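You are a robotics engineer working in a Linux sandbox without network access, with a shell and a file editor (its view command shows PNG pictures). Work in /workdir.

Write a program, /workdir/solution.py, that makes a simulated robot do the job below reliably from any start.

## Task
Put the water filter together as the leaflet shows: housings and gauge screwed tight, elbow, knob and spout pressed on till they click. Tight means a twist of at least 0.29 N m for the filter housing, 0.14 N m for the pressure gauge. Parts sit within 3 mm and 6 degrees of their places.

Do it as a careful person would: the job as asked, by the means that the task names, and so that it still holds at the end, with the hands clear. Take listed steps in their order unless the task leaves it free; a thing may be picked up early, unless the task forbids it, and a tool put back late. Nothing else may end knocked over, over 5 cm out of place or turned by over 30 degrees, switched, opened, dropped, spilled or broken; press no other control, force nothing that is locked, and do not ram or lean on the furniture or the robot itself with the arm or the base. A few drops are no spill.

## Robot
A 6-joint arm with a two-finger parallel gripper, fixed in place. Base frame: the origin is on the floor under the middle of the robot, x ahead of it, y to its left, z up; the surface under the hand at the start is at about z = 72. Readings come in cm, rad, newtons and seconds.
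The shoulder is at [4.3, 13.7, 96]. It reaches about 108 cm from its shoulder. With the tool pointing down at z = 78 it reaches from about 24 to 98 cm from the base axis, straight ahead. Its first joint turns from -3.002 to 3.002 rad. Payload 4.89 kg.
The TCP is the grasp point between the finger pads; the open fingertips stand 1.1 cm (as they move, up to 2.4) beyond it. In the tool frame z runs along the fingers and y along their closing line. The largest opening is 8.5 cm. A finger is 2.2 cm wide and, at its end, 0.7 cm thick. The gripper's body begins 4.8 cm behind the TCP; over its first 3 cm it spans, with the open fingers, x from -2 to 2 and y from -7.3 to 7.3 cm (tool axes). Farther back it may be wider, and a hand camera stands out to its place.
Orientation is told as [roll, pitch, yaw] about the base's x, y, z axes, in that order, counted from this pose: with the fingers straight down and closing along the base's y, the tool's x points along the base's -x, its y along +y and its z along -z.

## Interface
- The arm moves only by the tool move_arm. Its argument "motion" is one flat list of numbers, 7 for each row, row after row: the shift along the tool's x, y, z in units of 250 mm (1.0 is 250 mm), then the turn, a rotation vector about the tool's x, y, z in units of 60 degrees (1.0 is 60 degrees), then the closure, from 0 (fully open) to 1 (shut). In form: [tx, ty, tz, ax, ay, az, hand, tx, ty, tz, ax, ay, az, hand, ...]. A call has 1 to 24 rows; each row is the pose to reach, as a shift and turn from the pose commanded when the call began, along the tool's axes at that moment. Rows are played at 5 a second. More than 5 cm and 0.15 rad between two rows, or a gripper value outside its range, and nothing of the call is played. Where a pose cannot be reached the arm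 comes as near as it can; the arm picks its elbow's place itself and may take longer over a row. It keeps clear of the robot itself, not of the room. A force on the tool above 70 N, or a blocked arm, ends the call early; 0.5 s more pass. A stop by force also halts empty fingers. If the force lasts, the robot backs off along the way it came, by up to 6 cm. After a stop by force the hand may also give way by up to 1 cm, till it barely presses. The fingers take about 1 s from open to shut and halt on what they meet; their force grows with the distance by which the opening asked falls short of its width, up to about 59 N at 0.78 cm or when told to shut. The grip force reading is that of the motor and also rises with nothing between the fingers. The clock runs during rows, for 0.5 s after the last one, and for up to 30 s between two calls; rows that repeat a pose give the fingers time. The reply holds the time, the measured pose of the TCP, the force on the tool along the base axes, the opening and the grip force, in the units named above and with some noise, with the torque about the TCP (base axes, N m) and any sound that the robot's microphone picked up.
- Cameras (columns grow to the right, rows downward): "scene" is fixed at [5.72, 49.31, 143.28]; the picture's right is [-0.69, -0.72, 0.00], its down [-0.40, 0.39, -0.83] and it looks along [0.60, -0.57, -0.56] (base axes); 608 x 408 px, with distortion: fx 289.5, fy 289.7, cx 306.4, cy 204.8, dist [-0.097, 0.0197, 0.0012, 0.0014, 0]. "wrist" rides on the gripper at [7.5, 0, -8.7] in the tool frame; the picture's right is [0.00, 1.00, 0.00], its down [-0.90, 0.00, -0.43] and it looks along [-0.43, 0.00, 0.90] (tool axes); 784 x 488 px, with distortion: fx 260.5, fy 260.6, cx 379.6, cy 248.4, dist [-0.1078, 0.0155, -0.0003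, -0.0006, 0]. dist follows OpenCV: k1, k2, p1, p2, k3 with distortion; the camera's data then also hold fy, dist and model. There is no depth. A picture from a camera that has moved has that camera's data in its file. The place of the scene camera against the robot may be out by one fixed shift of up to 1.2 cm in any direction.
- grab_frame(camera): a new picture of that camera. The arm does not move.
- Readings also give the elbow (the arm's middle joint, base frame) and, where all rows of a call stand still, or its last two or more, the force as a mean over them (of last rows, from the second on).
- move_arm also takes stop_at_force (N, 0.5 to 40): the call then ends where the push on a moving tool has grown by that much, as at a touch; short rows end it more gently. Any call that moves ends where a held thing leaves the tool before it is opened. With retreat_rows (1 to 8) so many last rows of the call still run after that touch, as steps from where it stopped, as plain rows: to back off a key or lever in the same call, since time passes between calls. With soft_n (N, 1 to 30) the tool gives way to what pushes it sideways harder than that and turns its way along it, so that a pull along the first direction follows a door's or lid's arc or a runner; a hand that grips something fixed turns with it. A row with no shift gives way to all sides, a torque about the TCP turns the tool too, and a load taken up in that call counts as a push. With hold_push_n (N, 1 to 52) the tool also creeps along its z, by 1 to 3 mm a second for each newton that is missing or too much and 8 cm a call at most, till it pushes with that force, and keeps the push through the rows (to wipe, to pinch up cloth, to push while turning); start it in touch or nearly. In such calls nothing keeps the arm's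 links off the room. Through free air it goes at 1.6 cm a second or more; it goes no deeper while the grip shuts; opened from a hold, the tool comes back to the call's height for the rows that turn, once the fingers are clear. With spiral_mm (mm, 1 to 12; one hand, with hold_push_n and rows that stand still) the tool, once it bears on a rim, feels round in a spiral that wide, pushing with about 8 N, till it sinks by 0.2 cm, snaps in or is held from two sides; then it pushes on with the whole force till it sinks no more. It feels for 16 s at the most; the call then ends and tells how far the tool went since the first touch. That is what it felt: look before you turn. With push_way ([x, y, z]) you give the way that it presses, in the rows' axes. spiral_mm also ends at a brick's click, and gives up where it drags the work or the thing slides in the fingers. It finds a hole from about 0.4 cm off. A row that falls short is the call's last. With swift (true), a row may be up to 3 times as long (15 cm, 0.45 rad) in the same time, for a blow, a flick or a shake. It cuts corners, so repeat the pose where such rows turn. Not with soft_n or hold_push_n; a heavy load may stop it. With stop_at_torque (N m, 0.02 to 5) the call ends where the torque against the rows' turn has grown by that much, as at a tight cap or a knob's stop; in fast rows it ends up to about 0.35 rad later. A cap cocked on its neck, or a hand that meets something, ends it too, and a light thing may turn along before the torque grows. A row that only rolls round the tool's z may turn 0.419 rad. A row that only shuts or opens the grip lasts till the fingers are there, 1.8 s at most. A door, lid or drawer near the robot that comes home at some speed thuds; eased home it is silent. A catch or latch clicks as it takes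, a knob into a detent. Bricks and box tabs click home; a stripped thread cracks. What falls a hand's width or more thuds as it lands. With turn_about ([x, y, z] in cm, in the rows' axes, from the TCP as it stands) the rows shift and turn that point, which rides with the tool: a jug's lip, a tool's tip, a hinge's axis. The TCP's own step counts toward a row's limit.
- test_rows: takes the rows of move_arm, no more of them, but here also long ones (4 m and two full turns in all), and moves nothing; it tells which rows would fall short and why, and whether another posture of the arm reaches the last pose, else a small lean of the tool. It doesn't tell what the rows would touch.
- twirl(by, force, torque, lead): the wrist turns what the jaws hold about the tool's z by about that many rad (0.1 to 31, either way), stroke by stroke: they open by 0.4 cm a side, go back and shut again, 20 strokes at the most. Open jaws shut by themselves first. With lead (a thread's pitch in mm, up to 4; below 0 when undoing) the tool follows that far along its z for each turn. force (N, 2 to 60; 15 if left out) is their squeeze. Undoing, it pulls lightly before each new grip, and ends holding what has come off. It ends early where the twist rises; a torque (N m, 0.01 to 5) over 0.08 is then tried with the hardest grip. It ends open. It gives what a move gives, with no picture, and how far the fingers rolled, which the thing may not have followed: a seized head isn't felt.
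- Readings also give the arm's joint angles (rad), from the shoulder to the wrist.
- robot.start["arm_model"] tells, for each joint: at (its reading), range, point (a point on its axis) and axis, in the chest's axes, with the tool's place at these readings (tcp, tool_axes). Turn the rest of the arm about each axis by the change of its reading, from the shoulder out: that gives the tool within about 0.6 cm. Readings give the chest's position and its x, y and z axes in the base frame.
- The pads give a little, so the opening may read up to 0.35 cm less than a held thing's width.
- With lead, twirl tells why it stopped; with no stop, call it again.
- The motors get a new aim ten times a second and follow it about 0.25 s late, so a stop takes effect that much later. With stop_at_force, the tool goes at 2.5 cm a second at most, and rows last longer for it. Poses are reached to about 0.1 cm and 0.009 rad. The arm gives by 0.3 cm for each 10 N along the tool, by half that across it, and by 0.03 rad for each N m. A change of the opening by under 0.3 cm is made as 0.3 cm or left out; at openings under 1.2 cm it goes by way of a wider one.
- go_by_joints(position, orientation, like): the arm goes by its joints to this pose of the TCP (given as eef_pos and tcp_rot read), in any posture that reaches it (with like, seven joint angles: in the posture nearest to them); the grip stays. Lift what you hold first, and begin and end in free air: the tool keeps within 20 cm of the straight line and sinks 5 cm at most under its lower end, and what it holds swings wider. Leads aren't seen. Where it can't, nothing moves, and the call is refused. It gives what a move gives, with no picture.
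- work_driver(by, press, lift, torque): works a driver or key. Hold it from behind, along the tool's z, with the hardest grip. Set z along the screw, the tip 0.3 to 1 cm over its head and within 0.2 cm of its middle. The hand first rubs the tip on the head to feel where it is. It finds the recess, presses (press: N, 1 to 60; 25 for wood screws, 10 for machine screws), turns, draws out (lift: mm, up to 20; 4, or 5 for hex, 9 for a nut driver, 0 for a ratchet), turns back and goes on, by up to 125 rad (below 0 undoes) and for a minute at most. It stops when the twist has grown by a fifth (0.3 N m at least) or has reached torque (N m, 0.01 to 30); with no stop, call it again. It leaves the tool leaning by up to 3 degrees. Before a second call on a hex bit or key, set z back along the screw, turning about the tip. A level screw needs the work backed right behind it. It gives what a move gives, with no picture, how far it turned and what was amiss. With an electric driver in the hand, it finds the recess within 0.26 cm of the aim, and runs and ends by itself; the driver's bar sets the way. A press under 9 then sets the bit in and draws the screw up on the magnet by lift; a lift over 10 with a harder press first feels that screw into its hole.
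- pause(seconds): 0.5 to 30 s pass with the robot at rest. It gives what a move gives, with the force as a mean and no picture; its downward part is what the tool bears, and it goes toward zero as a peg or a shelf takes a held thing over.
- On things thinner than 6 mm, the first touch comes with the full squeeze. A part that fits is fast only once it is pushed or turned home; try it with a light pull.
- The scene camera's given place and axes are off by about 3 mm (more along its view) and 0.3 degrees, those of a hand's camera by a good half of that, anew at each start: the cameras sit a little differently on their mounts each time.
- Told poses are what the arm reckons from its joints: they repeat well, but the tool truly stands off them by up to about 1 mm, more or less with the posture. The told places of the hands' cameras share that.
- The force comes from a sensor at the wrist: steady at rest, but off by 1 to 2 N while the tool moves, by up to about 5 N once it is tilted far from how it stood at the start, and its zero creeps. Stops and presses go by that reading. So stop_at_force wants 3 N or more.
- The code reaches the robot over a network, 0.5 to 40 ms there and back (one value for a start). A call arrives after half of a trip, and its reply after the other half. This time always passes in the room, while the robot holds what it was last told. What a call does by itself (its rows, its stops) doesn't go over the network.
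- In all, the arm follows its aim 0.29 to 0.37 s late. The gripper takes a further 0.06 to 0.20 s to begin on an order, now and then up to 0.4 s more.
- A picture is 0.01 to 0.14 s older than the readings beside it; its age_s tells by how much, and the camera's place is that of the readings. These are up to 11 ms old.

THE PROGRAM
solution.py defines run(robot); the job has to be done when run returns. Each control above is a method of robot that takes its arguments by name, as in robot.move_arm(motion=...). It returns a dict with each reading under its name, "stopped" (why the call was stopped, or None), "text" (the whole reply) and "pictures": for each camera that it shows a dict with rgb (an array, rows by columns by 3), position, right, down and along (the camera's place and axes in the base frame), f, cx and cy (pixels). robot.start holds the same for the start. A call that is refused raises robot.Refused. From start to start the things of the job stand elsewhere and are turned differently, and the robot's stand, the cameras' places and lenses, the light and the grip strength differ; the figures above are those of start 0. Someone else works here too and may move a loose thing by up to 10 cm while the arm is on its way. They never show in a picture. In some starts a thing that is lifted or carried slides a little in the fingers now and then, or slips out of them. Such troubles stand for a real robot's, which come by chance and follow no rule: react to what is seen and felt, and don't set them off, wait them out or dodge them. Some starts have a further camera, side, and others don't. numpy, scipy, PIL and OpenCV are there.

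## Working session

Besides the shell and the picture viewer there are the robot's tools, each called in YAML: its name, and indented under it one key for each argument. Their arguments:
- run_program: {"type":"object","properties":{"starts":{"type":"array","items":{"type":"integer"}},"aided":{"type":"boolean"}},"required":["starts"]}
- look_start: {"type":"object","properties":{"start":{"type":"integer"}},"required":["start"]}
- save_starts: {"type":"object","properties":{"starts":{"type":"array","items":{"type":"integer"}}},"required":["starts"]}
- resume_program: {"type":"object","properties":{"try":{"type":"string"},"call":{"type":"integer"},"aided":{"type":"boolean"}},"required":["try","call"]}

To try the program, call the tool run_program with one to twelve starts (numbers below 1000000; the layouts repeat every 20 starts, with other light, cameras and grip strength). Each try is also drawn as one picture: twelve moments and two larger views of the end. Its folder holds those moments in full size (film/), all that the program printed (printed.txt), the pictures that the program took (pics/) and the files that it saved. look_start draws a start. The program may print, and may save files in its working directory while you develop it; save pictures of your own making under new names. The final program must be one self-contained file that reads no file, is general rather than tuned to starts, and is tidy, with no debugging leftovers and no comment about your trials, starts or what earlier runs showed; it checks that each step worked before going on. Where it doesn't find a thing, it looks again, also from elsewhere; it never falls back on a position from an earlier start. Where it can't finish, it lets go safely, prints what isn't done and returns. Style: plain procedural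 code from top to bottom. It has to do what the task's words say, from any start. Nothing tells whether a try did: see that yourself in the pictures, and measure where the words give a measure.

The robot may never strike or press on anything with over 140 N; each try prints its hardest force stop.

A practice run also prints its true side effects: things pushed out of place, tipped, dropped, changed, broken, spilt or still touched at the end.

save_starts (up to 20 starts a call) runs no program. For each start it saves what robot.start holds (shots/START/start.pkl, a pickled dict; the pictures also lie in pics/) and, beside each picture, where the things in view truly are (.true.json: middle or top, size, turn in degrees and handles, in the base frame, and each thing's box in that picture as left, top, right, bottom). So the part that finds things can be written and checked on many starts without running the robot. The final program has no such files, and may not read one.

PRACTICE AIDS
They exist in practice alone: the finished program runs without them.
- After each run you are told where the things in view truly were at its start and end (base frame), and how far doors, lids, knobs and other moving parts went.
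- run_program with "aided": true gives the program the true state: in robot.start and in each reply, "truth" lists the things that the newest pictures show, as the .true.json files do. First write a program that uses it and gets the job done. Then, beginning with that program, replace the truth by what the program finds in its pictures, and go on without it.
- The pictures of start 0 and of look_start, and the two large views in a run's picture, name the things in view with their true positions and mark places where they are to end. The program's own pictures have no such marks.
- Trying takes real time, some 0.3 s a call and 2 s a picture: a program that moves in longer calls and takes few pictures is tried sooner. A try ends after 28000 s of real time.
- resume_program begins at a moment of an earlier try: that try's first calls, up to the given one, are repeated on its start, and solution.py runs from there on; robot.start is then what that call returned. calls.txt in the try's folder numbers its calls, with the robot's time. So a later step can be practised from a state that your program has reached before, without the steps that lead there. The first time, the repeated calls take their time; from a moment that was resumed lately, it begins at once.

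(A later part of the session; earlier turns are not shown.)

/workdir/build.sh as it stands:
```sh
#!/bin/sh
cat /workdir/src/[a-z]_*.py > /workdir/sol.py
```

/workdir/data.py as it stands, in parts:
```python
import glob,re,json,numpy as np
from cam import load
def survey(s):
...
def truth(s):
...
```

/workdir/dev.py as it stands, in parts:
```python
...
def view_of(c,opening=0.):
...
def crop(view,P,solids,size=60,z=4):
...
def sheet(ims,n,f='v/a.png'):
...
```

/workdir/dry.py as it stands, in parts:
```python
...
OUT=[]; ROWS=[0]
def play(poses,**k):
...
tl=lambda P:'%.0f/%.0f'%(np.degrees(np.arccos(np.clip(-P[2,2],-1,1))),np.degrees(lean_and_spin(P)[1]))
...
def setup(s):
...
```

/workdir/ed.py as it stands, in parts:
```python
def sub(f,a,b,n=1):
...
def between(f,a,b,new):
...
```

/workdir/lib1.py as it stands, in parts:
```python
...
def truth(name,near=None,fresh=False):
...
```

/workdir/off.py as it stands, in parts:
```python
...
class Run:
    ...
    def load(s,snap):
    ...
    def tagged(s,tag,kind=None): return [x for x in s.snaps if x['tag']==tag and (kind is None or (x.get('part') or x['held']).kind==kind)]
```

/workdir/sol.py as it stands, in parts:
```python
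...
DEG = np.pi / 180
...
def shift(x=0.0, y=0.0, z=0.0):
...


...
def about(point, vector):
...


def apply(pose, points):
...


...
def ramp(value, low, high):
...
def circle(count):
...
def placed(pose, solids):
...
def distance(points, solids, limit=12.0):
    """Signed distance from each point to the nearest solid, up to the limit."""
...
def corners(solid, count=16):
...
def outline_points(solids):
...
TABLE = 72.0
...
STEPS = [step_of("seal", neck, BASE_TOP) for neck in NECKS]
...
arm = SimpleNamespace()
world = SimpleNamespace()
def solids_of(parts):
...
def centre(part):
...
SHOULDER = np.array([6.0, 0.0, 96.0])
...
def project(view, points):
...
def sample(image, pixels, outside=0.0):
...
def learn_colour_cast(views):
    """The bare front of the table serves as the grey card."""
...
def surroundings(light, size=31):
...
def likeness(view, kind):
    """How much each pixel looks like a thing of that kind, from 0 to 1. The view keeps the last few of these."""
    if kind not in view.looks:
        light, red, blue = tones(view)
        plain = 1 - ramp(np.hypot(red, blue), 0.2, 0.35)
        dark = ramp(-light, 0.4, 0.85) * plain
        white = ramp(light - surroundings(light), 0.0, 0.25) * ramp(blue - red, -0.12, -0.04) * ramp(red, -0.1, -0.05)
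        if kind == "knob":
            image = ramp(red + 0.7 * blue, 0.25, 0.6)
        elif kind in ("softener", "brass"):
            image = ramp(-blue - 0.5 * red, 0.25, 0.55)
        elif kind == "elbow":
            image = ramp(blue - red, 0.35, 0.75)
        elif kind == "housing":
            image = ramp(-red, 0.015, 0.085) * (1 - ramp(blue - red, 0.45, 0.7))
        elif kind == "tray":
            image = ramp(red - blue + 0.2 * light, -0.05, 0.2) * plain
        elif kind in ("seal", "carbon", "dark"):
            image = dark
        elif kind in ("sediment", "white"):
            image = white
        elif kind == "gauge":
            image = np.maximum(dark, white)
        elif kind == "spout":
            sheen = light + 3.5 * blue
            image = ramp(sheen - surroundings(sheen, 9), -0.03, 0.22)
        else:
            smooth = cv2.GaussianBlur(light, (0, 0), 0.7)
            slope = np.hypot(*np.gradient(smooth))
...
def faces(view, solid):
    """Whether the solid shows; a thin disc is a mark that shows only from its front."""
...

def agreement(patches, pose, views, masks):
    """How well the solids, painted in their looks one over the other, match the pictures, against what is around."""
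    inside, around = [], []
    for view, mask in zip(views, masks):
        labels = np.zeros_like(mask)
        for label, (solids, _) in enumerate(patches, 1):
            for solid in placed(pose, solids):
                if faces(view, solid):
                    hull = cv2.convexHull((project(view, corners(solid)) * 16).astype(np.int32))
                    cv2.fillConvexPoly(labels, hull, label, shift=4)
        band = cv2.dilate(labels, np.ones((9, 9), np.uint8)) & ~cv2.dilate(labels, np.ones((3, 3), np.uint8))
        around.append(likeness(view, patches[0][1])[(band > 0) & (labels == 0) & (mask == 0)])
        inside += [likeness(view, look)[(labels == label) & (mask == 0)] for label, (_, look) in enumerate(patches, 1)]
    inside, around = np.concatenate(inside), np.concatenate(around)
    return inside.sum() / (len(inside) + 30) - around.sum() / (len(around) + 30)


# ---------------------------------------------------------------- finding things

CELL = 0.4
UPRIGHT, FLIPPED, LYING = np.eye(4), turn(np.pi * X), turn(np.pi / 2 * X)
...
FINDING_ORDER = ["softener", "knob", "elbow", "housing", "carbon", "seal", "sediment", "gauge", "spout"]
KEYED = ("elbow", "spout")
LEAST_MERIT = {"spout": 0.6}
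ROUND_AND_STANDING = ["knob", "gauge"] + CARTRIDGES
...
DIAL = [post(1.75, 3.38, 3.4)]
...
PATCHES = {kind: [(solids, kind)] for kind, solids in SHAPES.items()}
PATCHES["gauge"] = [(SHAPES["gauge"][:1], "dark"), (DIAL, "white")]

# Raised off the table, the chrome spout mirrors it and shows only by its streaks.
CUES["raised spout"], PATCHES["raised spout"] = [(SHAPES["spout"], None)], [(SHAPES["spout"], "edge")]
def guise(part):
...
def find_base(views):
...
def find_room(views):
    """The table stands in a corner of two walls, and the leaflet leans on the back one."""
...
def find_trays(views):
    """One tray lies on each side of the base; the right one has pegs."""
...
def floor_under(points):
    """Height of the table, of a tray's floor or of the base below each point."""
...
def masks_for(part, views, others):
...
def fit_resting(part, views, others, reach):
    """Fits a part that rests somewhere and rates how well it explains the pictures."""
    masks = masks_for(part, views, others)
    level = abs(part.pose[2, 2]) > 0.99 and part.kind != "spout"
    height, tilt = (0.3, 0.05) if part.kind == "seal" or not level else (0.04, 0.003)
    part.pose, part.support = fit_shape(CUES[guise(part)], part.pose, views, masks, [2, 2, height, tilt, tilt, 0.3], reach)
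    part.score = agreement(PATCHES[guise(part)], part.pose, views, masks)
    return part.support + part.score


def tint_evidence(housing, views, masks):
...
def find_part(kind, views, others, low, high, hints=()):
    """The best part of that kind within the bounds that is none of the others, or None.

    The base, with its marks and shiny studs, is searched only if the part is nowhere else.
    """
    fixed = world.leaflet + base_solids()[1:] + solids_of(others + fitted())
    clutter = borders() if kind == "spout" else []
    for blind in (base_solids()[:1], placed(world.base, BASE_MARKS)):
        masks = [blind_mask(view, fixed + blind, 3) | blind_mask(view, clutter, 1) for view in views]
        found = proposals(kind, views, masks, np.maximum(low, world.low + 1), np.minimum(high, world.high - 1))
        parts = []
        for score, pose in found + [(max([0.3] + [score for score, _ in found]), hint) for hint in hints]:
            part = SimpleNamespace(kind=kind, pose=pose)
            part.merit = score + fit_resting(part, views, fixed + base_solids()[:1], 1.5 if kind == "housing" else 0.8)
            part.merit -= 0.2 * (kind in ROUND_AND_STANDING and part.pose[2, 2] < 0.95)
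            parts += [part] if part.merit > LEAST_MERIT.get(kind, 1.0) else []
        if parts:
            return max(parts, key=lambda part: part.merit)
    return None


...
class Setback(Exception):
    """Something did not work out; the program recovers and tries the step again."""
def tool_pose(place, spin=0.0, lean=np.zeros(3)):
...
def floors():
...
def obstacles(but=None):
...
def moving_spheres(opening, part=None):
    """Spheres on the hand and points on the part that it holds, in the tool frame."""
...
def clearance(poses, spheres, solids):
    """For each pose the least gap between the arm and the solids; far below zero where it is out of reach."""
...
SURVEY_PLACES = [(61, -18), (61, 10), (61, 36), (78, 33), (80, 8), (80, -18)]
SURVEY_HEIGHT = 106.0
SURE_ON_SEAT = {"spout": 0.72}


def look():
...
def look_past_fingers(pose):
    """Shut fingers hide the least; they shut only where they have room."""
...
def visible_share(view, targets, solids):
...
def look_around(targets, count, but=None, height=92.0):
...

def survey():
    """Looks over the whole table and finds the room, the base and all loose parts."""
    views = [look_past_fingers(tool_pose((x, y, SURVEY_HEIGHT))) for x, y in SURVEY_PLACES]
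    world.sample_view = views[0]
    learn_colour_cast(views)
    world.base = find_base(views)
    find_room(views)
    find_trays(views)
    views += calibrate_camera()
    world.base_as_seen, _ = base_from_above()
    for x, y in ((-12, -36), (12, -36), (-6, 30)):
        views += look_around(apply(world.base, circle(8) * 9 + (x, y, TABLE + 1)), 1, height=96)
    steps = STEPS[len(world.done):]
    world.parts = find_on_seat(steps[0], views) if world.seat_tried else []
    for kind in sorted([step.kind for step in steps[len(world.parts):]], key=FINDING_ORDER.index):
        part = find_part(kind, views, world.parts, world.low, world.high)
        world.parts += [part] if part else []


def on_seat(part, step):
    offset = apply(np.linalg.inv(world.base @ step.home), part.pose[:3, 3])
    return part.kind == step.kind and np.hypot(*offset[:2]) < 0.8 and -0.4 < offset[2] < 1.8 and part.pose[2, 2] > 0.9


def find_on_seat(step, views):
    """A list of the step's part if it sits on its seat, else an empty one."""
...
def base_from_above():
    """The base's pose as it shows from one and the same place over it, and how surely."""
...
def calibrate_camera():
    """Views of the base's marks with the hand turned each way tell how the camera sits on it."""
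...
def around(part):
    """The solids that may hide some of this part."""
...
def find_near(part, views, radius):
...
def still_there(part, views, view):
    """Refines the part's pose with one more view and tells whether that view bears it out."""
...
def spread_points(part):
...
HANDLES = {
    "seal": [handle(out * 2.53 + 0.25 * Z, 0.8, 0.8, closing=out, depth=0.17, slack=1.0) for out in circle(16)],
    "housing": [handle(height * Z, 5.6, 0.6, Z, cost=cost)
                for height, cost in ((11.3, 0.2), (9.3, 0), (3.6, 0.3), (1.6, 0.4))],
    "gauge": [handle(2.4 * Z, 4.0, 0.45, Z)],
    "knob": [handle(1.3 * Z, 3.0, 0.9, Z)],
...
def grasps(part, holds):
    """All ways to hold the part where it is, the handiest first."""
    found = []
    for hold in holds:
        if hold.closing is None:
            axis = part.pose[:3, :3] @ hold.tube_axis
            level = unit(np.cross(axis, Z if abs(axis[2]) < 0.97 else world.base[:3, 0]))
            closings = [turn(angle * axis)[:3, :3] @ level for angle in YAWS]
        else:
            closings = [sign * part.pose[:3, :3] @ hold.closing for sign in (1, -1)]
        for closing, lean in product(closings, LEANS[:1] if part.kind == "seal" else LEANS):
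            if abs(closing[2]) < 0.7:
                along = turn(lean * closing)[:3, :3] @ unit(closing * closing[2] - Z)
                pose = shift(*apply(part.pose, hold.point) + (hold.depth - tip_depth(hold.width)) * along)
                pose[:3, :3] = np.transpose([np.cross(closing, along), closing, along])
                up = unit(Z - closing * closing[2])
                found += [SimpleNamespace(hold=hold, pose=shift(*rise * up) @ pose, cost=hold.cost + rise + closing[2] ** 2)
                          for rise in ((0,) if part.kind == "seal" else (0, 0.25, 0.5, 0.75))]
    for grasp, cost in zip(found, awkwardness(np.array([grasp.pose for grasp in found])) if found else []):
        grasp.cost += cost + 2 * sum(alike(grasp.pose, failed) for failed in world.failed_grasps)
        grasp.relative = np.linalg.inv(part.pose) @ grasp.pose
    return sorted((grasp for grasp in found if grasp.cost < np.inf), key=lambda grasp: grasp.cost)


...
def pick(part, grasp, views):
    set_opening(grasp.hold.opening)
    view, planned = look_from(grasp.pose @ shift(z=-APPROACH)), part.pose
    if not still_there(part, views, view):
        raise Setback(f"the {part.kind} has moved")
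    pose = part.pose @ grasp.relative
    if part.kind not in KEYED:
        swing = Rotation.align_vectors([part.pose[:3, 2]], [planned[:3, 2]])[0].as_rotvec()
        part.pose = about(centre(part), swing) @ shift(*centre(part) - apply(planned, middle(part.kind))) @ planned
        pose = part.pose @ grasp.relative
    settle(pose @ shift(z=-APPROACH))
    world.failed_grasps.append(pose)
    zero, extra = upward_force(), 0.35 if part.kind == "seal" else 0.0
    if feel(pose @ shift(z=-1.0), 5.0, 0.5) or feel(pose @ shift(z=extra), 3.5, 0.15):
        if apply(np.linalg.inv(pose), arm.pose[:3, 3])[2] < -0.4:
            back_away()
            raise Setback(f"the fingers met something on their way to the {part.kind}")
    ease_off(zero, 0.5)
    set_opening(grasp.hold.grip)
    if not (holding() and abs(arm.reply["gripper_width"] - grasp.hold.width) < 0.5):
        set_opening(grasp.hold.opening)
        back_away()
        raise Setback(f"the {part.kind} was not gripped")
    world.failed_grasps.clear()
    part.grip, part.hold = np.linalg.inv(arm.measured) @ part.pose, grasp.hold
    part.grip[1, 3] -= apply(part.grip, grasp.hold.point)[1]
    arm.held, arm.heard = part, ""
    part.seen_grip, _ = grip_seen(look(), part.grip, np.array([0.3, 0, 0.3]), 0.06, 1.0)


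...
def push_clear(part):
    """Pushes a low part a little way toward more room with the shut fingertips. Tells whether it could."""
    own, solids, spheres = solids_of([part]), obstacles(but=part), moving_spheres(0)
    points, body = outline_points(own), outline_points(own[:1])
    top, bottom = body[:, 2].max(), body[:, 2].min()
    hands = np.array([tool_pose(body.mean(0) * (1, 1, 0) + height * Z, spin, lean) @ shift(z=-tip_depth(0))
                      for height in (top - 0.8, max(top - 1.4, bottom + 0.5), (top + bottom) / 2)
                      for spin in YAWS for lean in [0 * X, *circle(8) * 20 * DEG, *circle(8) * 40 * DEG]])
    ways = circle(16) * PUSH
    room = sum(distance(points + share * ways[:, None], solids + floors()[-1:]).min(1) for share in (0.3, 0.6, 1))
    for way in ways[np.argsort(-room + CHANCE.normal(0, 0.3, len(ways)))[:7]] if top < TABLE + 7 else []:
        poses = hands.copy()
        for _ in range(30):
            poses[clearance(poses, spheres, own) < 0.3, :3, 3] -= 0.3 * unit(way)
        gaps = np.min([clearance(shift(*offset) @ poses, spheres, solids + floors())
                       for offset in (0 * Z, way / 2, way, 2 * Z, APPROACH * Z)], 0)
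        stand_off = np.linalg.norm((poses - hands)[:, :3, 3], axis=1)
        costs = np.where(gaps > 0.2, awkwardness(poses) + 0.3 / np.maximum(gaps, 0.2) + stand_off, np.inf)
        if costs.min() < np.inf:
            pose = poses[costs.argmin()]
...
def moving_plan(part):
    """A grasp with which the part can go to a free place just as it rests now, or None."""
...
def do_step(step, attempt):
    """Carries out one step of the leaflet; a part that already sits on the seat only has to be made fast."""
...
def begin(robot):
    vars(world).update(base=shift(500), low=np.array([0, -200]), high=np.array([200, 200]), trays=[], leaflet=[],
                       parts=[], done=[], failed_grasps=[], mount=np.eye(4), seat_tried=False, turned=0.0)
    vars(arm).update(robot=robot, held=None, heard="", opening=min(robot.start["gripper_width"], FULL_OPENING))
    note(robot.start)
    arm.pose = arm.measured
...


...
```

View /workdir/runs/034_start40/film.png

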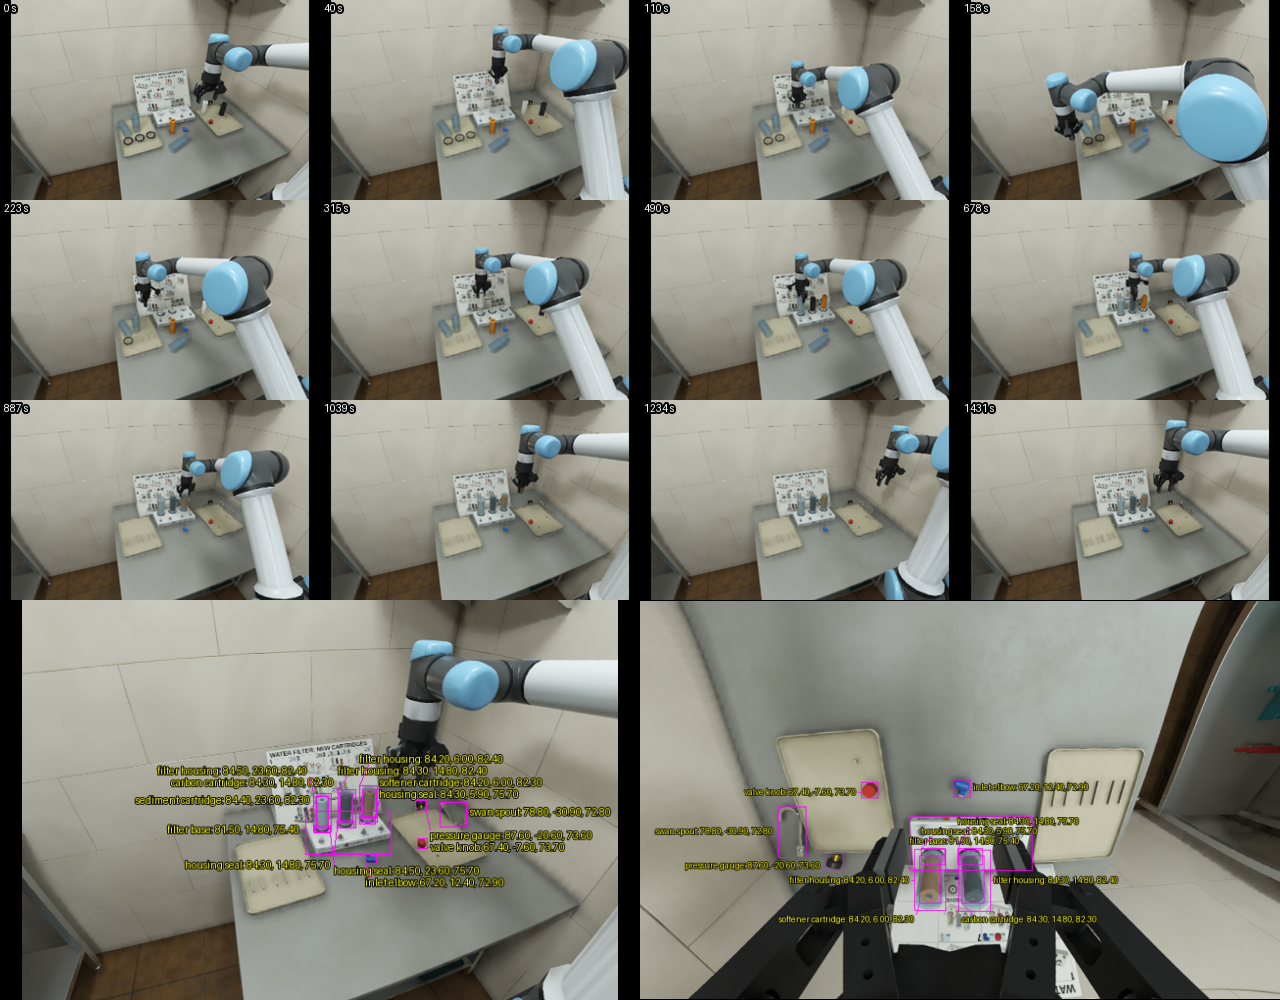

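```bash
cd /workdir && ls runs/034_start40/pics | grep png | sort -n | tail -22 | tr '\n' ' '; cat > t25.py <<'E'
from dev import *
import pickle
f2=lambda v:'['+' '.join('%.2f'%x for x in np.ravel(v))+']'
fs=sorted(glob.glob('runs/034_start40/pics/*wrist.png'),key=lambda f:int(f.split('/')[-1].split('_')[0]))
vars(world).update(pickle.load(open('v/w0.pk','rb'))); world.mount=np.eye(4); world.done=STEPS[:9]; world.parts=[]; arm.held=None
learn_colour_cast([view_of(cam.load(f)) for f in fs[2:8]])
views=[view_of(cam.load(f)) for f in fs[-4:-1]]; hover=view_of(cam.load(fs[-1]),5.3)
c=np.array([87.6,-20.6,73.6])
part=find_part('gauge',views,[],c[:2]-12,c[:2]+12)
print(f2(centre(part)),f2(part.pose[:3,2]),part.merit,part.support,part.score)
ims=[crop(v,c,[solids_of([part])],size=60,z=5) for v in views+[hover]]
before=centre(part); world.parts=[part]
print(still_there(part,views,hover),f2(centre(part)-before),part.score,[agreement(PATCHES['gauge'],part.pose,[v],masks_for(part,[v],around(part))) for v in views+[hover]],visible_share(hover,spread_points(part),around(part)))
ims+=[crop(v,c,[solids_of([part])],size=60,z=5) for v in views+[hover]]
sheet(ims,4)
E
python t25.py
```

```text
888_wrist.png 892_wrist.png 894_wrist.png 897_wrist.png 899_wrist.png 902_wrist.png 904_wrist.png 907_wrist.png 909_wrist.png 911_wrist.png 913_wrist.png 916_wrist.png 919_wrist.png 921_wrist.png 924_wrist.png 927_wrist.png 930_wrist.png 933_wrist.png 935_wrist.png 938_wrist.png 940_wrist.png 945_wrist.png [87.80 -20.76 73.53] [0.75 -0.33 0.58] 1.0475081308811522 0.3450198992222166 0.4003561
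False [-0.22 0.04 -0.02] 0.17520782 [np.float32(0.3297341), np.float32(0.4100036), np.float32(0.436224), np.float32(-0.060687453)] 1.0
```

View /workdir/v/a.png

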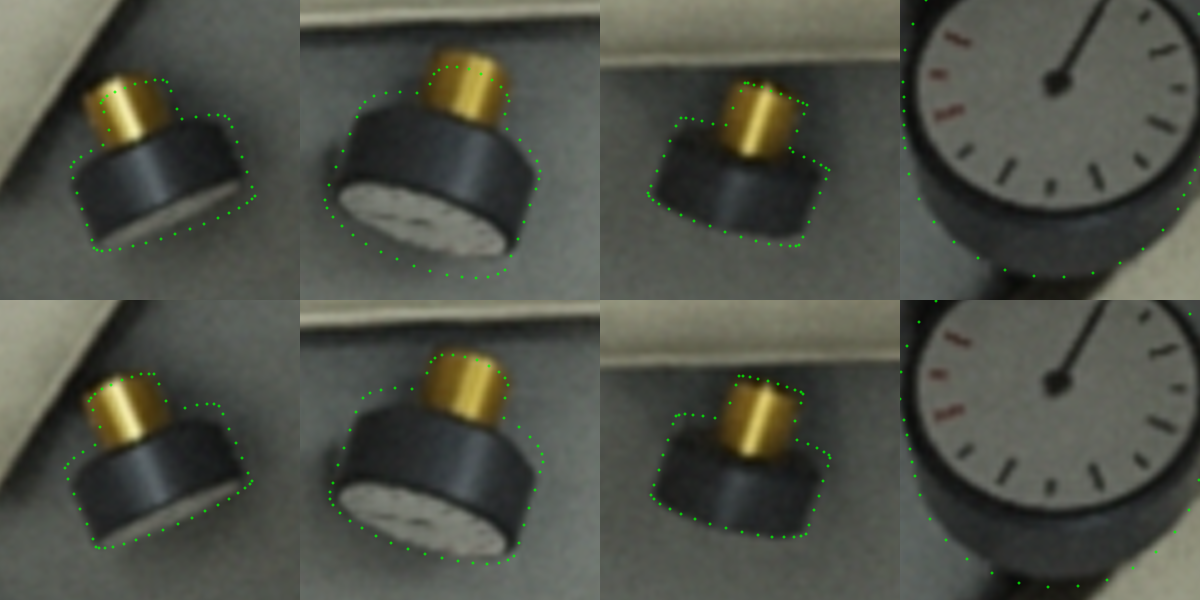

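```bash
cd /workdir && grep gauge all_truth.txt | awk '{print NR-1, $(NF-1)}' | tr '\n' ';'; cat > reg.py <<'E'
"""regression of inspect/hover for dark kinds"""
from off import *
import sys
kinds=sys.argv[1].split(',')
for pre in ['028_start0','028_start1','030_start3','030_start4','030_start5','030_start7']+['031_start%d'%n for n in (26,28,31,32,35,38,39)]:
    R=Run(pre); out=[]
    for s in R.snaps:
        if s['tag'] in('inspect','hover') and s['part'].kind in kinds:
            part,views=R.load(s); world.failed_grasps=[]
            if s['tag']=='inspect':
                p=find_near(part,views,12)
                out.append('%s %s'%(part.kind[:4],'None' if p is None else '%.2f%s'%(p.merit,'' if np.linalg.norm(centre(p)-centre(part))<.2 else '!%.1f'%np.linalg.norm(centre(p)-centre(part)))))
            else:
                ok=still_there(part,views[:-1],views[-1]); v=views[-1]
                out.append('(%s%.2f/%.2f)'%('' if ok else 'NO ',agreement(PATCHES[guise(part)],part.pose,[v],masks_for(part,[v],around(part))),part.score))
    print(pre[4:],' '.join(out),flush=True)
E
export OMP_NUM_THREADS=1; time python reg.py seal,carbon,gauge > v/r0 2>&1; cat v/r0
```

```text
0 60;1 0;2 0;3 0;4 0;5 0;6 0;7 0;8 0;9 0;10 0;11 0;12 0;13 0;14 0;15 0;16 0;17 0;18 0;19 0;start0 seal 2.17 (0.63/0.74) seal 2.19 (0.68/0.76) seal 2.13 (0.77/0.79) carb 1.94 (0.80/0.79) gaug 1.16 (NO -0.07/0.18) gaug 2.02 (0.47/0.58)
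start1 seal 2.09 (0.67/0.73) seal 2.13 (0.76/0.76) seal 2.19 (0.78/0.80) carb 1.79 (0.86/0.70) carb 2.00 (0.88/0.83) gaug 1.98 (0.46/0.59)
start3 seal 2.20 (0.64/0.74) seal 2.21 (0.79/0.80) seal 2.22 (0.70/0.77) carb 1.52 (0.79/0.63) gaug 2.10 (0.72/0.70)
start4 seal 2.19 (0.75/0.79) seal 2.17 (0.77/0.79) seal 2.13 (0.68/0.75) carb 1.77 (0.63/0.66) gaug 1.97 (0.25/0.52)
start5 seal 2.14 (0.68/0.75) seal 2.13 (0.72/0.76) seal 2.13 (0.74/0.77) carb 1.88 (0.84/0.75) carb 2.12 (0.91/0.89) gaug 2.05 (0.77/0.72) gaug 2.06 (0.72/0.69)
start7 seal 2.18 (0.49/0.71) seal 2.10 (0.63/0.73) seal 2.10 (0.45/0.67) carb 1.72 (0.78/0.73) gaug 2.06 (0.71/0.69)
start26 seal 2.18 (0.76/0.79) seal 2.18 (0.78/0.78) seal 2.16 (0.72/0.77) carb 1.83 (0.90/0.79) gaug 1.74 (0.39/0.47)
start28 seal 2.07 (0.65/0.74) seal 2.09 (0.69/0.75) seal 2.14 (0.70/0.77) carb 1.96 (0.83/0.81) gaug 1.88 (0.74/0.67)
start31 seal 2.18 (0.75/0.77) seal 2.19 (0.72/0.76) seal 2.17 (0.77/0.77) seal 2.20 (0.77/0.78) carb 1.96 (0.86/0.83) gaug 1.97 (0.70/0.69)
start32 seal 2.15 (0.71/0.76) seal 2.12 (0.77/0.77) seal 2.12 (0.69/0.74) carb 1.88 (0.89/0.80) gaug 1.99 (NO -0.03/0.29) gaug 1.59 (0.54/0.54) gaug 1.32 (0.11/0.29) gaug 2.14 (0.78/0.73)
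start35 seal 2.16 (0.61/0.72) seal 2.17 (0.80/0.78) seal 2.17 (0.74/0.76) carb 1.74 (0.83/0.72) gaug 1.98 (0.67/0.68)
start38 seal 2.17 (0.75/0.79) seal 2.15 (0.76/0.78) seal 2.17 (0.67/0.76) carb 1.92 (0.75/0.76) gaug 1.98 (0.74/0.67)
start39 seal 2.15 (0.61/0.72) seal 2.17 (0.81/0.79) seal 2.16 (0.75/0.77) carb 1.94 (0.84/0.78) gaug 2.02 (0.45/0.56)
real	0m52.456s
user	0m50.652s
sys	0m1.703s
```

```bash
cd /workdir && cp -r src src_bak6 && cat > e2.py <<'E'
from ed import *
sub('c','''        dark = ramp(-light, 0.4, 0.85) * plain
''','''        shade = 0.7 * np.clip(surroundings(light * (1 - view.hand)), -0.7, 0)
        dark = ramp(shade - light, 0.4, 0.85) * plain
''')
sub('c','''        elif kind in ("sediment", "white"):
''','''        elif kind == "pale":
            image = (1 - dark) * plain
        elif kind in ("sediment", "white"):
''')
between('c','def agreement',None,'''def agreement(patches, pose, views, masks):
    """How well the first patch stands out in its look from what is around it; those on top of it must match too."""
    inside, around = [[] for _ in patches], []
    for view, mask in zip(views, masks):
        labels = np.zeros_like(mask)
        for label, (solids, _) in enumerate(patches, 1):
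            for solid in placed(pose, solids):
                if faces(view, solid):
                    hull = cv2.convexHull((project(view, corners(solid)) * 16).astype(np.int32))
                    cv2.fillConvexPoly(labels, hull, label, shift=4)
        band = cv2.dilate(labels, np.ones((9, 9), np.uint8)) & ~cv2.dilate(labels, np.ones((3, 3), np.uint8))
        around.append(likeness(view, patches[0][1])[(band > 0) & (labels == 0) & (mask == 0)])
        for label, (_, look) in enumerate(patches, 1):
            inside[label - 1].append(likeness(view, look)[(labels == label) & (mask == 0)])
    around, first, *on_top = (np.concatenate(values) for values in [around] + inside)
    match = np.prod([(values.sum() + 30) / (len(values) + 30) for values in on_top])
    return match * first.sum() / (len(first) + 30) - around.sum() / (len(around) + 30)


''')
sub('d','(DIAL, "white")]\n\n#','(DIAL, "pale")]\n\n#')
E
python e2.py && ./build.sh && export OMP_NUM_THREADS=1 && python reg.py seal,carbon,gauge > v/r1 2>&1; cat v/r1; python t25.py
```

```text
start0 seal 2.17 (0.73/0.78) seal 2.19 (0.72/0.77) seal 2.13 (0.77/0.79) carb 1.95 (0.82/0.79) gaug 1.20 (0.17/0.32) gaug 1.78 (0.61/0.52)
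start1 seal 2.12 (0.71/0.75) seal 2.14 (0.76/0.77) seal 2.20 (0.78/0.80) carb 2.04 (0.81/0.83) carb 2.00 (0.91/0.83) gaug 1.77 (0.37/0.44)
start3 seal 2.20 (0.69/0.76) seal 2.21 (0.79/0.80) seal 2.23 (0.70/0.77) carb 1.50 (0.68/0.59) gaug 1.82 (0.57/0.49)
start4 seal 2.19 (0.78/0.80) seal 2.17 (0.77/0.79) seal 2.14 (0.70/0.76) carb 1.97 (0.83/0.81) gaug 1.82 (0.59/0.52)
start5 seal 2.15 (0.73/0.77) seal 2.13 (0.74/0.76) seal 2.14 (0.74/0.77) carb 1.92 (0.77/0.74) carb 2.13 (0.93/0.89) gaug 1.78 (0.53/0.46) gaug 1.82 (0.64/0.53)
start7 seal 2.17 (0.57/0.74) seal 2.11 (0.65/0.74) seal 2.09 (0.45/0.67) carb 1.70 (0.75/0.71) gaug 1.85 (0.62/0.53)
start26 seal 2.18 (0.77/0.79) seal 2.18 (0.80/0.79) seal 2.16 (0.73/0.77) carb 1.78 (0.89/0.77) gaug 1.66 (0.42/0.39)
start28 seal 2.08 (0.69/0.75) seal 2.09 (0.69/0.75) seal 2.15 (0.70/0.77) carb 1.99 (0.82/0.81) gaug 1.66 (0.56/0.48)
start31 seal 2.18 (0.77/0.77) seal 2.20 (0.76/0.78) seal 2.17 (0.78/0.77) seal 2.20 (0.78/0.78) carb 1.95 (0.85/0.81) gaug 1.68 (0.54/0.46)
start32 seal 2.15 (0.73/0.76) seal 2.12 (0.78/0.77) seal 2.14 (0.69/0.75) carb 2.04 (0.84/0.85) gaug 1.80 (NO -0.03/0.16) gaug 1.60 (0.62/0.57) gaug 1.34 (0.44/0.48) gaug 1.87 (0.64/0.53)
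start35 seal 2.17 (0.69/0.75) seal 2.17 (0.80/0.78) seal 2.18 (0.75/0.77) carb 1.74 (0.82/0.71) gaug 1.71 (0.56/0.47)
start38 seal 2.17 (0.78/0.80) seal 2.15 (0.77/0.79) seal 2.18 (0.70/0.77) carb 1.89 (0.78/0.76) gaug 1.75 (0.61/0.50)
start39 seal 2.16 (0.71/0.76) seal 2.17 (0.81/0.79) seal 2.17 (0.75/0.78) carb 1.93 (0.85/0.78) gaug 1.80 (0.58/0.52)
[87.80 -20.76 73.53] [0.75 -0.33 0.58] 1.1291014953583098 0.3450198992222166 0.47669086
True [-0.22 0.04 -0.02] 0.35482454 [np.float32(0.35603058), np.float32(0.5156402), np.float32(0.49481574), np.float32(0.18143302)] 1.0
```

```bash
cd /workdir && cat > t26.py <<'E'
"""survey margins: merit of true parts, and best false candidate"""
from off import *
import sys
for pre in sys.argv[2:]:
    R=Run(pre); s=R.tagged('survey')[0]; R.load(s)
    ns=[n for n,v in R.V.items() if v['call']<=s['call']]; views=[R.view(n) for n in ns]
    old=world.parts; world.parts=[]
    for kind in sorted([st.kind for st in STEPS],key=FINDING_ORDER.index):
        p=find_part(kind,views,world.parts,world.low,world.high); world.parts+=[p] if p else []
    out=['%s%.2f%s'%(p.kind[:4],p.merit,'' if min(np.linalg.norm(centre(p)-centre(o)) for o in old if o.kind==p.kind)<.6 else '!') for p in world.parts if p.kind in sys.argv[1]]
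    keep=dict(LEAST_MERIT); 
    for kind in sys.argv[1].split(','):
        sol.LEAST_MERIT[kind]=0.3
        p=find_part(kind,views,world.parts,world.low,world.high); out.append('F%s %s'%(kind[:4],p and '%.2f%s'%(p.merit,np.round(centre(p)).astype(int))))
    sol.LEAST_MERIT.clear(); sol.LEAST_MERIT.update(keep)
    print(pre[4:],' '.join(out),flush=True)
E
export OMP_NUM_THREADS=1; (python t26.py gauge,seal,carbon 028_start0 028_start1 030_start3 030_start4 030_start5 030_start7 > v/o1 2>&1 & python t26.py gauge,seal,carbon 031_start26 031_start28 031_start31 031_start32 031_start35 031_start38 031_start39 > v/o2 2>&1; wait); cat v/o1 v/o2
```

```text
start0 carb2.11 seal2.08 seal1.97 seal1.84 gaug1.21 Fgaug 0.38[33 54 74] Fseal 0.60[ 88 -21  73] Fcarb 1.12[29  6 74]
start1 carb1.66 seal2.12 seal2.07 seal2.02 gaug1.86 Fgaug 0.52[35 52 74] Fseal 0.49[100 -24  72] Fcarb 1.10[34  4 74]
start3 carb1.74 seal2.23 seal2.15 seal2.00 gaug1.71 Fgaug 0.41[21 39 74] Fseal 0.58[59 27 73] Fcarb 0.88[21  0 74]
start4 carb1.99 seal2.21 seal2.17 seal2.07 gaug1.71 Fgaug 0.48[35 35 74] Fseal 0.69[ 87 -50  72] Fcarb 1.13[34 -3 74]
start5 carb1.95 seal2.10 seal2.05 seal1.93 gaug1.69 Fgaug 0.61[26 48 74] Fseal 0.41[ 89 -18  74] Fcarb 1.30[24  3 74]
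start7 carb1.91 seal2.22 seal2.11 seal2.09 gaug1.85 Fgaug 0.50[36 38 74] Fseal 0.54[ 93 -26  74] Fcarb 1.24[35 -2 74]
start26 carb1.98 seal2.14 seal2.12 seal2.06 gaug1.53 Fgaug 0.46[ 59 -12  74] Fseal 0.57[ 79 -48  72] Fcarb 0.74[ 13 -21  74]
start28 carb1.93 seal1.77 seal1.76 seal1.68 gaug1.74 Fgaug 0.43[32 55 74] Fseal 0.39[76 -7 74] Fcarb 1.11[29  6 74]
start31 carb2.02 seal2.10 seal2.10 seal2.07 gaug1.69 Fgaug 0.62[27 48 74] Fseal 0.57[ 84 -42  74] Fcarb 1.37[25  3 74]
start32 carb1.23 seal2.17 seal2.16 seal2.02 gaug1.81 Fgaug 0.67[26 33 74] Fseal 0.62[64 23 72] Fcarb 0.84[26 -3 74]
start35 carb1.90 seal2.08 seal2.09 seal2.00 gaug1.68 Fgaug 0.71[26 43 74] Fseal 0.64[62 39 72] Fcarb 1.39[24  1 74]
start38 carb2.01 seal2.13 seal2.13 seal2.10 gaug1.86 Fgaug 0.44[22 33 74] Fseal 0.68[59 22 73] Fcarb 0.68[21 -2 74]
start39 carb2.01 seal2.13 seal2.07 seal2.00 gaug1.75 Fgaug 0.66[25 48 74] Fseal 0.62[63 38 72] Fcarb 1.25[25  4 74]
```

```bash
cd /workdir && python - <<'E'
from ed import *
sub('d','np.maximum(low, world.low + 1)','np.maximum(low, world.low + (7, 1))')
sub('d','LEAST_MERIT = {"spout": 0.6}','LEAST_MERIT = {"spout": 0.6, "gauge": 0.85}')
E
./build.sh; cat > t27.py <<'E'
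from off import *
R=Run('031_start32'); s=R.tagged('survey')[0]; R.load(s)
ns=[n for n,v in R.V.items() if v['call']<=s['call']]; views=[R.view(n) for n in ns]
old=[p for p in world.parts if p.kind=='carbon'][0]; print(f2(centre(old)),old.merit,old.support,old.score)
p=find_part('carbon',views,[q for q in world.parts if q.kind in('softener','knob','elbow','housing')],world.low,world.high); print(f2(centre(p)),p.merit,p.support,p.score)
ims=[crop(v,centre(p),[solids_of([p])],size=100,z=2) for v in views if sample(v.hand,project(v,centre(p)[None]),1)[0]==0]
sheet(ims,5)
E
python t27.py; export OMP_NUM_THREADS=1; (python t26.py carbon 028_start0 028_start1 030_start5 030_start7 > v/o1 2>&1 & python t26.py carbon  031_start28 031_start31 031_start35 031_start39 > v/o2 2>&1; wait); cat v/o1 v/o2
```

```text
[80.03 -44.78 77.81] 1.1399256205857484 0.45598395827419447 0.43350726
[80.02 -44.77 77.81] 1.2331904228687711 0.4397938950186721 0.4849700582856611
start0 carb2.11 Fcarb None
start1 carb1.66 Fcarb 0.52[88 -3 74]
start5 carb1.95 Fcarb 0.32[102 -11  74]
start7 carb1.91 Fcarb 0.61[88 14 73]
start28 carb1.93 Fcarb None
start31 carb2.02 Fcarb 0.40[ 99 -11  74]
start35 carb1.90 Fcarb 0.69[103 -14  74]
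start39 carb2.01 Fcarb 0.47[ 97 -11  74]
```

View /workdir/v/a.png

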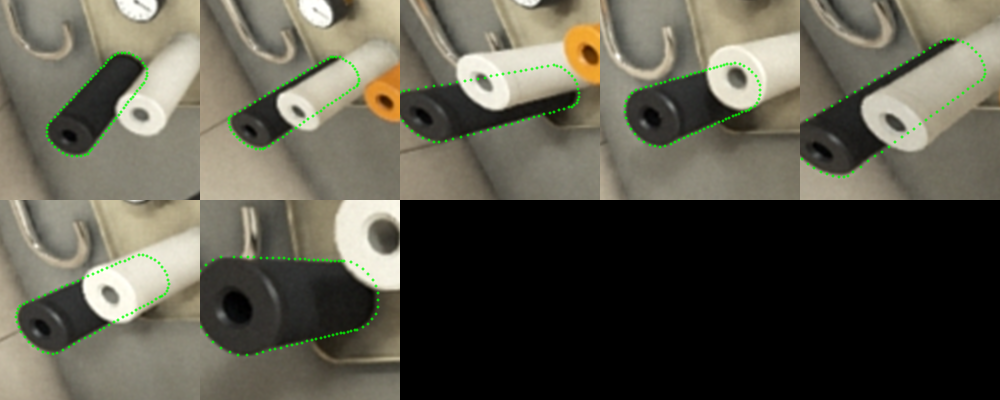

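```bash
cd /workdir && cat > e2.py <<'E'
from ed import *
sub('d','LEAST_MERIT = {"spout": 0.6, "gauge": 0.85}','LEAST_MERIT = {"spout": 0.6, "gauge": 0.85, "carbon": 0.9}')
sub('f','SURVEY_HEIGHT = 106.0\n','''SURVEY_HEIGHT = 106.0
USUAL_SPOTS = [(-12, -36), (12, -36), (-6, 30)]
FURTHER_SPOTS = [(-26, 28), (16, 34), (8, 8), (8, -8), (18, -24), (0, -46), (-26, -36), (-24, -4)]
''')
between('f','def survey():','def on_seat','''def look_at_spots(spots):
    """One view of each of these spots on the table, which are given from the base."""
    return [view for x, y in spots
            for view in look_around(apply(world.base, circle(8) * 9 + (x, y, TABLE + 1)), 1, height=96)]


def missing_kinds():
    kinds = [step.kind for step in STEPS[len(world.done):]]
    for part in world.parts:
        kinds.remove(part.kind)
    return sorted(kinds, key=FINDING_ORDER.index)


def find_missing(views):
    for kind in missing_kinds():
        part = find_part(kind, views, world.parts, world.low, world.high)
        world.parts += [part] if part else []


def survey():
    """Looks over the whole table and finds the room, the base and all loose parts."""
    views = [look_past_fingers(tool_pose((x, y, SURVEY_HEIGHT))) for x, y in SURVEY_PLACES]
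    world.sample_view = views[0]
    learn_colour_cast(views)
    world.base = find_base(views)
    find_room(views)
    find_trays(views)
    views += calibrate_camera()
    world.base_as_seen, _ = base_from_above()
    views += look_at_spots(USUAL_SPOTS)
    world.parts = find_on_seat(STEPS[len(world.done)], views) if world.seat_tried else []
    find_missing(views)
    find_missing(views)
    if missing_kinds():
        find_missing(views + look_at_spots(FURTHER_SPOTS))


''')
sub('g','''    if not still_there(part, views, view):
        raise Setback(f"the {part.kind} has moved")
''','''    if not still_there(part, views, view):
        part.pose = planned
        if all(np.linalg.norm(centre(part) - place) > 0.6 for place in world.doubted_places):
            world.doubted_places.append(centre(part))
            raise Setback(f"the {part.kind} seems to have moved")
''')
sub('i','parts=[], done=[], failed_grasps=[], mount=np.eye(4), seat_tried=False, turned=0.0)','''parts=[], done=[], failed_grasps=[], doubted_places=[], mount=np.eye(4), seat_tried=False,
                       turned=0.0)''')
E
python e2.py && ./build.sh; cat > t24.py <<'E'
import sys; sys.argv=['x','none']
__name__='x'; exec(open('dry.py').read())
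sol.feel=lambda g,*a: not play([g])
s=4; setup(s); saved=pickle.dumps(world.parts); rng=np.random.default_rng(s); T=data.truth(s); kind='elbow'
print([t for t in T if 'elbow' in t['name'] or 'tray' in t['name'] or 'spout' in t['name']],world.low,world.high,[t[0][0][:3,3].round(1) for t in world.trays])
for k in range(4):
        n=11; world.done=STEPS[:n]; world.parts=[p for p in pickle.loads(saved) if p.kind in [st.kind for st in STEPS[n:]]]
        part=[p for p in world.parts if p.kind==kind][0]
        t=[t for t in T if kind in t['name']][0]
        part.pose=shift(*t['c']-centre(part))@part.pose
        part.pose=shift(*rng.normal(0,(.2,.2,.04)))@about(centre(part),rng.normal(0,1.5*DEG,3))@part.pose
        print(part.pose[:3].round(2).tolist(),distance(spread_points(part),obstacles(but=part)).min())
        OUT.clear(); arm.held=None; play([tool_pose((58,10,106))])
        try: sol.do_step(STEPS[n],0); r='ok'
        except Setback as e: r='**%s'%e
        print(r,' '.join(OUT),centre(part).round(1))
E
python t24.py; ./L 030_start4 | grep -A8 "STEP 11" | cut -c1-170
```

```text
[{'name': 'draining tray', 'c': array([ 78.7, -35.6,  72.9]), 'yaw': -90.0, 'tilt': 0.0}, {'name': 'inlet elbow', 'c': array([ 98.3, -31.3,  72.9]), 'yaw': -15.0, 'tilt': 90.0}, {'name': 'swan spout', 'c': array([ 84.2, -50.2,  72.8]), 'yaw': -3.0, 'tilt': 93.0}] [ 34.17102802 -59.40607353] [113.17102802  36.89392647] [array([77.2, 22.8, 72.3]), array([ 78.4, -35.6,  72.3])]
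[[-0.98, -0.03, 0.18, 98.37], [0.18, -0.06, 0.98, -33.0], [-0.02, 1.0, 0.06, 72.88]] 3.3326164760178525
ok h6 24/-11 (down L[54 3]) h0 45/90 on 45/-5 press 45/-5 [82.3  5.4 77.5]
[[-0.99, 0.02, 0.14, 98.44], [0.14, -0.05, 0.99, -32.92], [0.03, 1.0, 0.04, 72.75]] 3.3266950730959817
**the elbow cannot be gripped (drag True) (drag True) (drag True) (drag True) (drag True) (drag False) [103.1 -41.2  72.8]
[[-0.99, -0.03, 0.15, 98.62], [0.15, -0.1, 0.98, -32.85], [-0.02, 0.99, 0.1, 72.68]] 3.5175646162585874
**the elbow cannot be gripped (drag True) (drag True) (drag True) (drag True) (drag True) **0 views (drag False) [103.2 -41.1  72.8]
[[-0.98, 0.02, 0.18, 98.43], [0.18, -0.02, 0.98, -33.14], [0.03, 1.0, 0.02, 72.83]] 3.3984347844125633
ok h6 24/-11 (down L[68 -1]) h0 45/90 on 45/-5 press 45/-5 [82.3  5.4 77.5]
STEP 11 elbow call 691 cpu 79
INSPECT 1s elbow c[98.55 -31.37 72.83] tilt 90.4 head 164.8 ERR[0.25 -0.07 -0.07] ttilt 90.0 tyaw -15.0 merit 2.17 sup 0.56 agr 0.80 [107, 108, 109]
PLAN none 0.1s
PLAN none 0.1s
PLAN 0.0s hold [0.00 0.00 1.60] cost 2.40 tilt 24 spin -15 -> [54.50 6.26 73.00] tilt 24 spin -0
HOVER True elbow c[98.57 -31.39 72.89] tilt 90.9 head 165.4 ERR[0.27 -0.09 -0.01] ttilt 90.0 tyaw -15.0 sup 0.55 agr 0.75/0.78 110
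  SEEN 111 1.0 sup 0.31 d [-0.07 -0.00 0.05] rot 0.5
REF elbow c[98.57 -31.32 72.92] tilt 90.9 head 165.3 ERR[0.17 -0.02 0.02] ttilt 90.0 tyaw -15.0
JUMP call 714 inlet elbow [98.4, -31.3, 93.0] tilt 90 tcp [98.54 -31.41 77.81]
```

```bash
cd /workdir && cat > t28.py <<'E'
import sys; sys.argv=['x','none']
__name__='x'; exec(open('dry.py').read())
setup(4); world.done=STEPS[:11]; world.parts=[p for p in world.parts if p.kind in('elbow','spout')]; part=[p for p in world.parts if p.kind=='elbow'][0]
P=np.eye(4); P[:3]=[[-0.99, 0.02, 0.14, 98.44], [0.14, -0.05, 0.99, -32.92], [0.03, 1.0, 0.04, 72.75]]; P[:3,:3]=Rotation.from_matrix(P[:3,:3]).as_matrix(); part.pose=P
solids,own=obstacles(but=part),solids_of([part])
for g in grasps(part,HANDLES['elbow']):
    way=np.array([g.pose@shift(z=-b) for b in (0,1.5,3)]); o=moving_spheres(g.hold.opening); c=moving_spheres(g.hold.width)
    fl=min(clearance(g.pose[None],sp,floors())[0] for sp in (o,c))
    if fl>0: print([h is g.hold for h in HANDLES['elbow']].index(True),tl(g.pose),'z %.2f'%g.pose[2,3],'own %.2f'%clearance(way,o,own).min(),'floor %.2f'%fl,'in %.2f'%clearance(np.array([g.pose@shift(z=-b) for b in np.linspace(0,5,4)]),o,solids).min(),'up %.2f'%clearance(np.array([shift(z=u)@g.pose for u in np.linspace(0,3,4)]),c,solids).min())
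print(bool(moving_plan(part)))
E
python t28.py
```

```text
6 24/-9 z 74.75 own 0.40 floor 0.02 in 1.98 up 2.07
5 24/-9 z 74.73 own 0.40 floor 0.00 in 1.77 up 1.90
7 24/-9 z 74.77 own 0.40 floor 0.04 in 2.04 up 2.31
6 24/171 z 74.75 own 0.40 floor 0.02 in 1.98 up 2.07
5 24/171 z 74.73 own 0.40 floor 0.00 in 1.77 up 1.90
7 24/171 z 74.77 own 0.40 floor 0.04 in 2.04 up 2.31
False
```

```bash
cd /workdir && cat > e2.py <<'E'
from ed import *
sub('g','(0, 0.25, 0.5, 0.75))]','(0, 0.25, 0.5, 0.75, 1.0))]')
sub('g','''for share in (0.3, 0.6, 1))
''','''for share in (0.3, 0.6, 1))
    room -= 3 * np.maximum(np.linalg.norm((centre(part) + ways - SHOULDER)[:, :2], axis=1) - 88, 0)
''')
sub('d','''    part.score = agreement(PATCHES[guise(part)], part.pose, views, masks)
''','''    part.score = agreement(PATCHES[guise(part)], part.pose, views, masks)
    points = outline_points(solids_of([part]))
    part.pose = shift(z=max(floor_under(points).min() - 0.12 - points[:, 2].min(), 0)) @ part.pose
''')
E
python e2.py && ./build.sh; python t24.py; grep -n "spout" all_truth.txt | head -8
```

```text
[{'name': 'draining tray', 'c': array([ 78.7, -35.6,  72.9]), 'yaw': -90.0, 'tilt': 0.0}, {'name': 'inlet elbow', 'c': array([ 98.3, -31.3,  72.9]), 'yaw': -15.0, 'tilt': 90.0}, {'name': 'swan spout', 'c': array([ 84.2, -50.2,  72.8]), 'yaw': -3.0, 'tilt': 93.0}] [ 34.17102802 -59.40607353] [113.17102802  36.89392647] [array([77.2, 22.8, 72.3]), array([ 78.4, -35.6,  72.3])]
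[[-0.98, -0.03, 0.18, 98.37], [0.18, -0.06, 0.98, -33.0], [-0.02, 1.0, 0.06, 72.88]] 3.3326164760178525
ok h6 24/-11 (down L[54 3]) h0 45/90 on 45/-5 press 45/-5 [82.3  5.4 77.5]
[[-0.99, 0.02, 0.14, 98.44], [0.14, -0.05, 0.99, -32.92], [0.03, 1.0, 0.04, 72.75]] 3.3266950730959817
ok h6 24/-9 (down L[68 -1]) h0 45/90 on 45/-5 press 45/-5 [82.3  5.4 77.5]
[[-0.99, -0.03, 0.15, 98.62], [0.15, -0.1, 0.98, -32.85], [-0.02, 0.99, 0.1, 72.68]] 3.5175646162585874
ok h6 25/-10 (down L[54 3]) h0 45/90 on 45/-5 press 45/-5 [82.3  5.4 77.5]
[[-0.98, 0.02, 0.18, 98.43], [0.18, -0.02, 0.98, -33.14], [0.03, 1.0, 0.02, 72.83]] 3.3984347844125633
ok h6 24/-11 (down L[68 -1]) h0 45/90 on 45/-5 press 45/-5 [82.3  5.4 77.5]
14:  swan spout          [78.8, -30.9, 72.8] [2.2, 7.1, 13.8] 174.0 93 71.3 
29:  swan spout          [94.9, -18.7, 73.4] [2.2, 7.1, 13.8] -132.0 83 70.8 
46:  swan spout          [62.7, -15.0, 73.4] [2.2, 7.1, 13.8] -38.0 93 71.9 
62:  swan spout          [63.5, -46.0, 73.6] [2.2, 7.1, 13.8] 60.0 95 70.8 
78:  swan spout          [84.2, -50.2, 72.8] [2.2, 7.1, 13.8] -3.0 93 71.3 
95:  swan spout          [77.5, -36.0, 72.9] [2.2, 7.1, 13.8] 163.0 94 71.3 
111:  swan spout          [74.6, -42.3, 73.8] [2.2, 7.1, 13.8] -179.0 83 71.7 
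126:  swan spout          [85.8, -46.9, 72.8] [2.2, 7.1, 13.8] -37.0 93 71.3 
```

```bash
cd /workdir && cat > t29.py <<'E'
from off import *
import collections
D=collections.defaultdict(list)
for pre in ['028_start0','028_start1','030_start3','030_start4','030_start5','030_start7']+['031_start%d'%n for n in (26,28,31,32,35,38,39)]:
    R=Run(pre)
    for s in R.snaps:
        if s['tag']=='hover':
            vars(world).update(s['world']); pts=outline_points(solids_of([s['part']]))
            D[s['part'].kind].append(floor_under(pts).min()-pts[:,2].min())
for k,v in D.items(): print(k,len(v),f2(np.sort(v)[-6:]))
E
python t29.py
```

```text
seal 40 [-0.71 -0.71 -0.70 -0.69 -0.69 -0.68]
sediment 15 [0.10 0.11 0.11 0.11 0.11 0.12]
carbon 15 [0.08 0.08 0.09 0.09 0.09 0.10]
softener 15 [0.12 0.12 0.12 0.12 0.12 0.13]
housing 58 [0.19 0.19 0.22 0.22 0.28 0.29]
gauge 18 [0.00 0.01 0.01 0.02 0.05 0.32]
knob 18 [0.06 0.06 0.06 0.06 0.07 0.07]
elbow 81 [0.20 0.20 0.21 0.26 0.27 0.31]
spout 32 [0.14 0.15 0.16 0.17 0.19 0.44]
```

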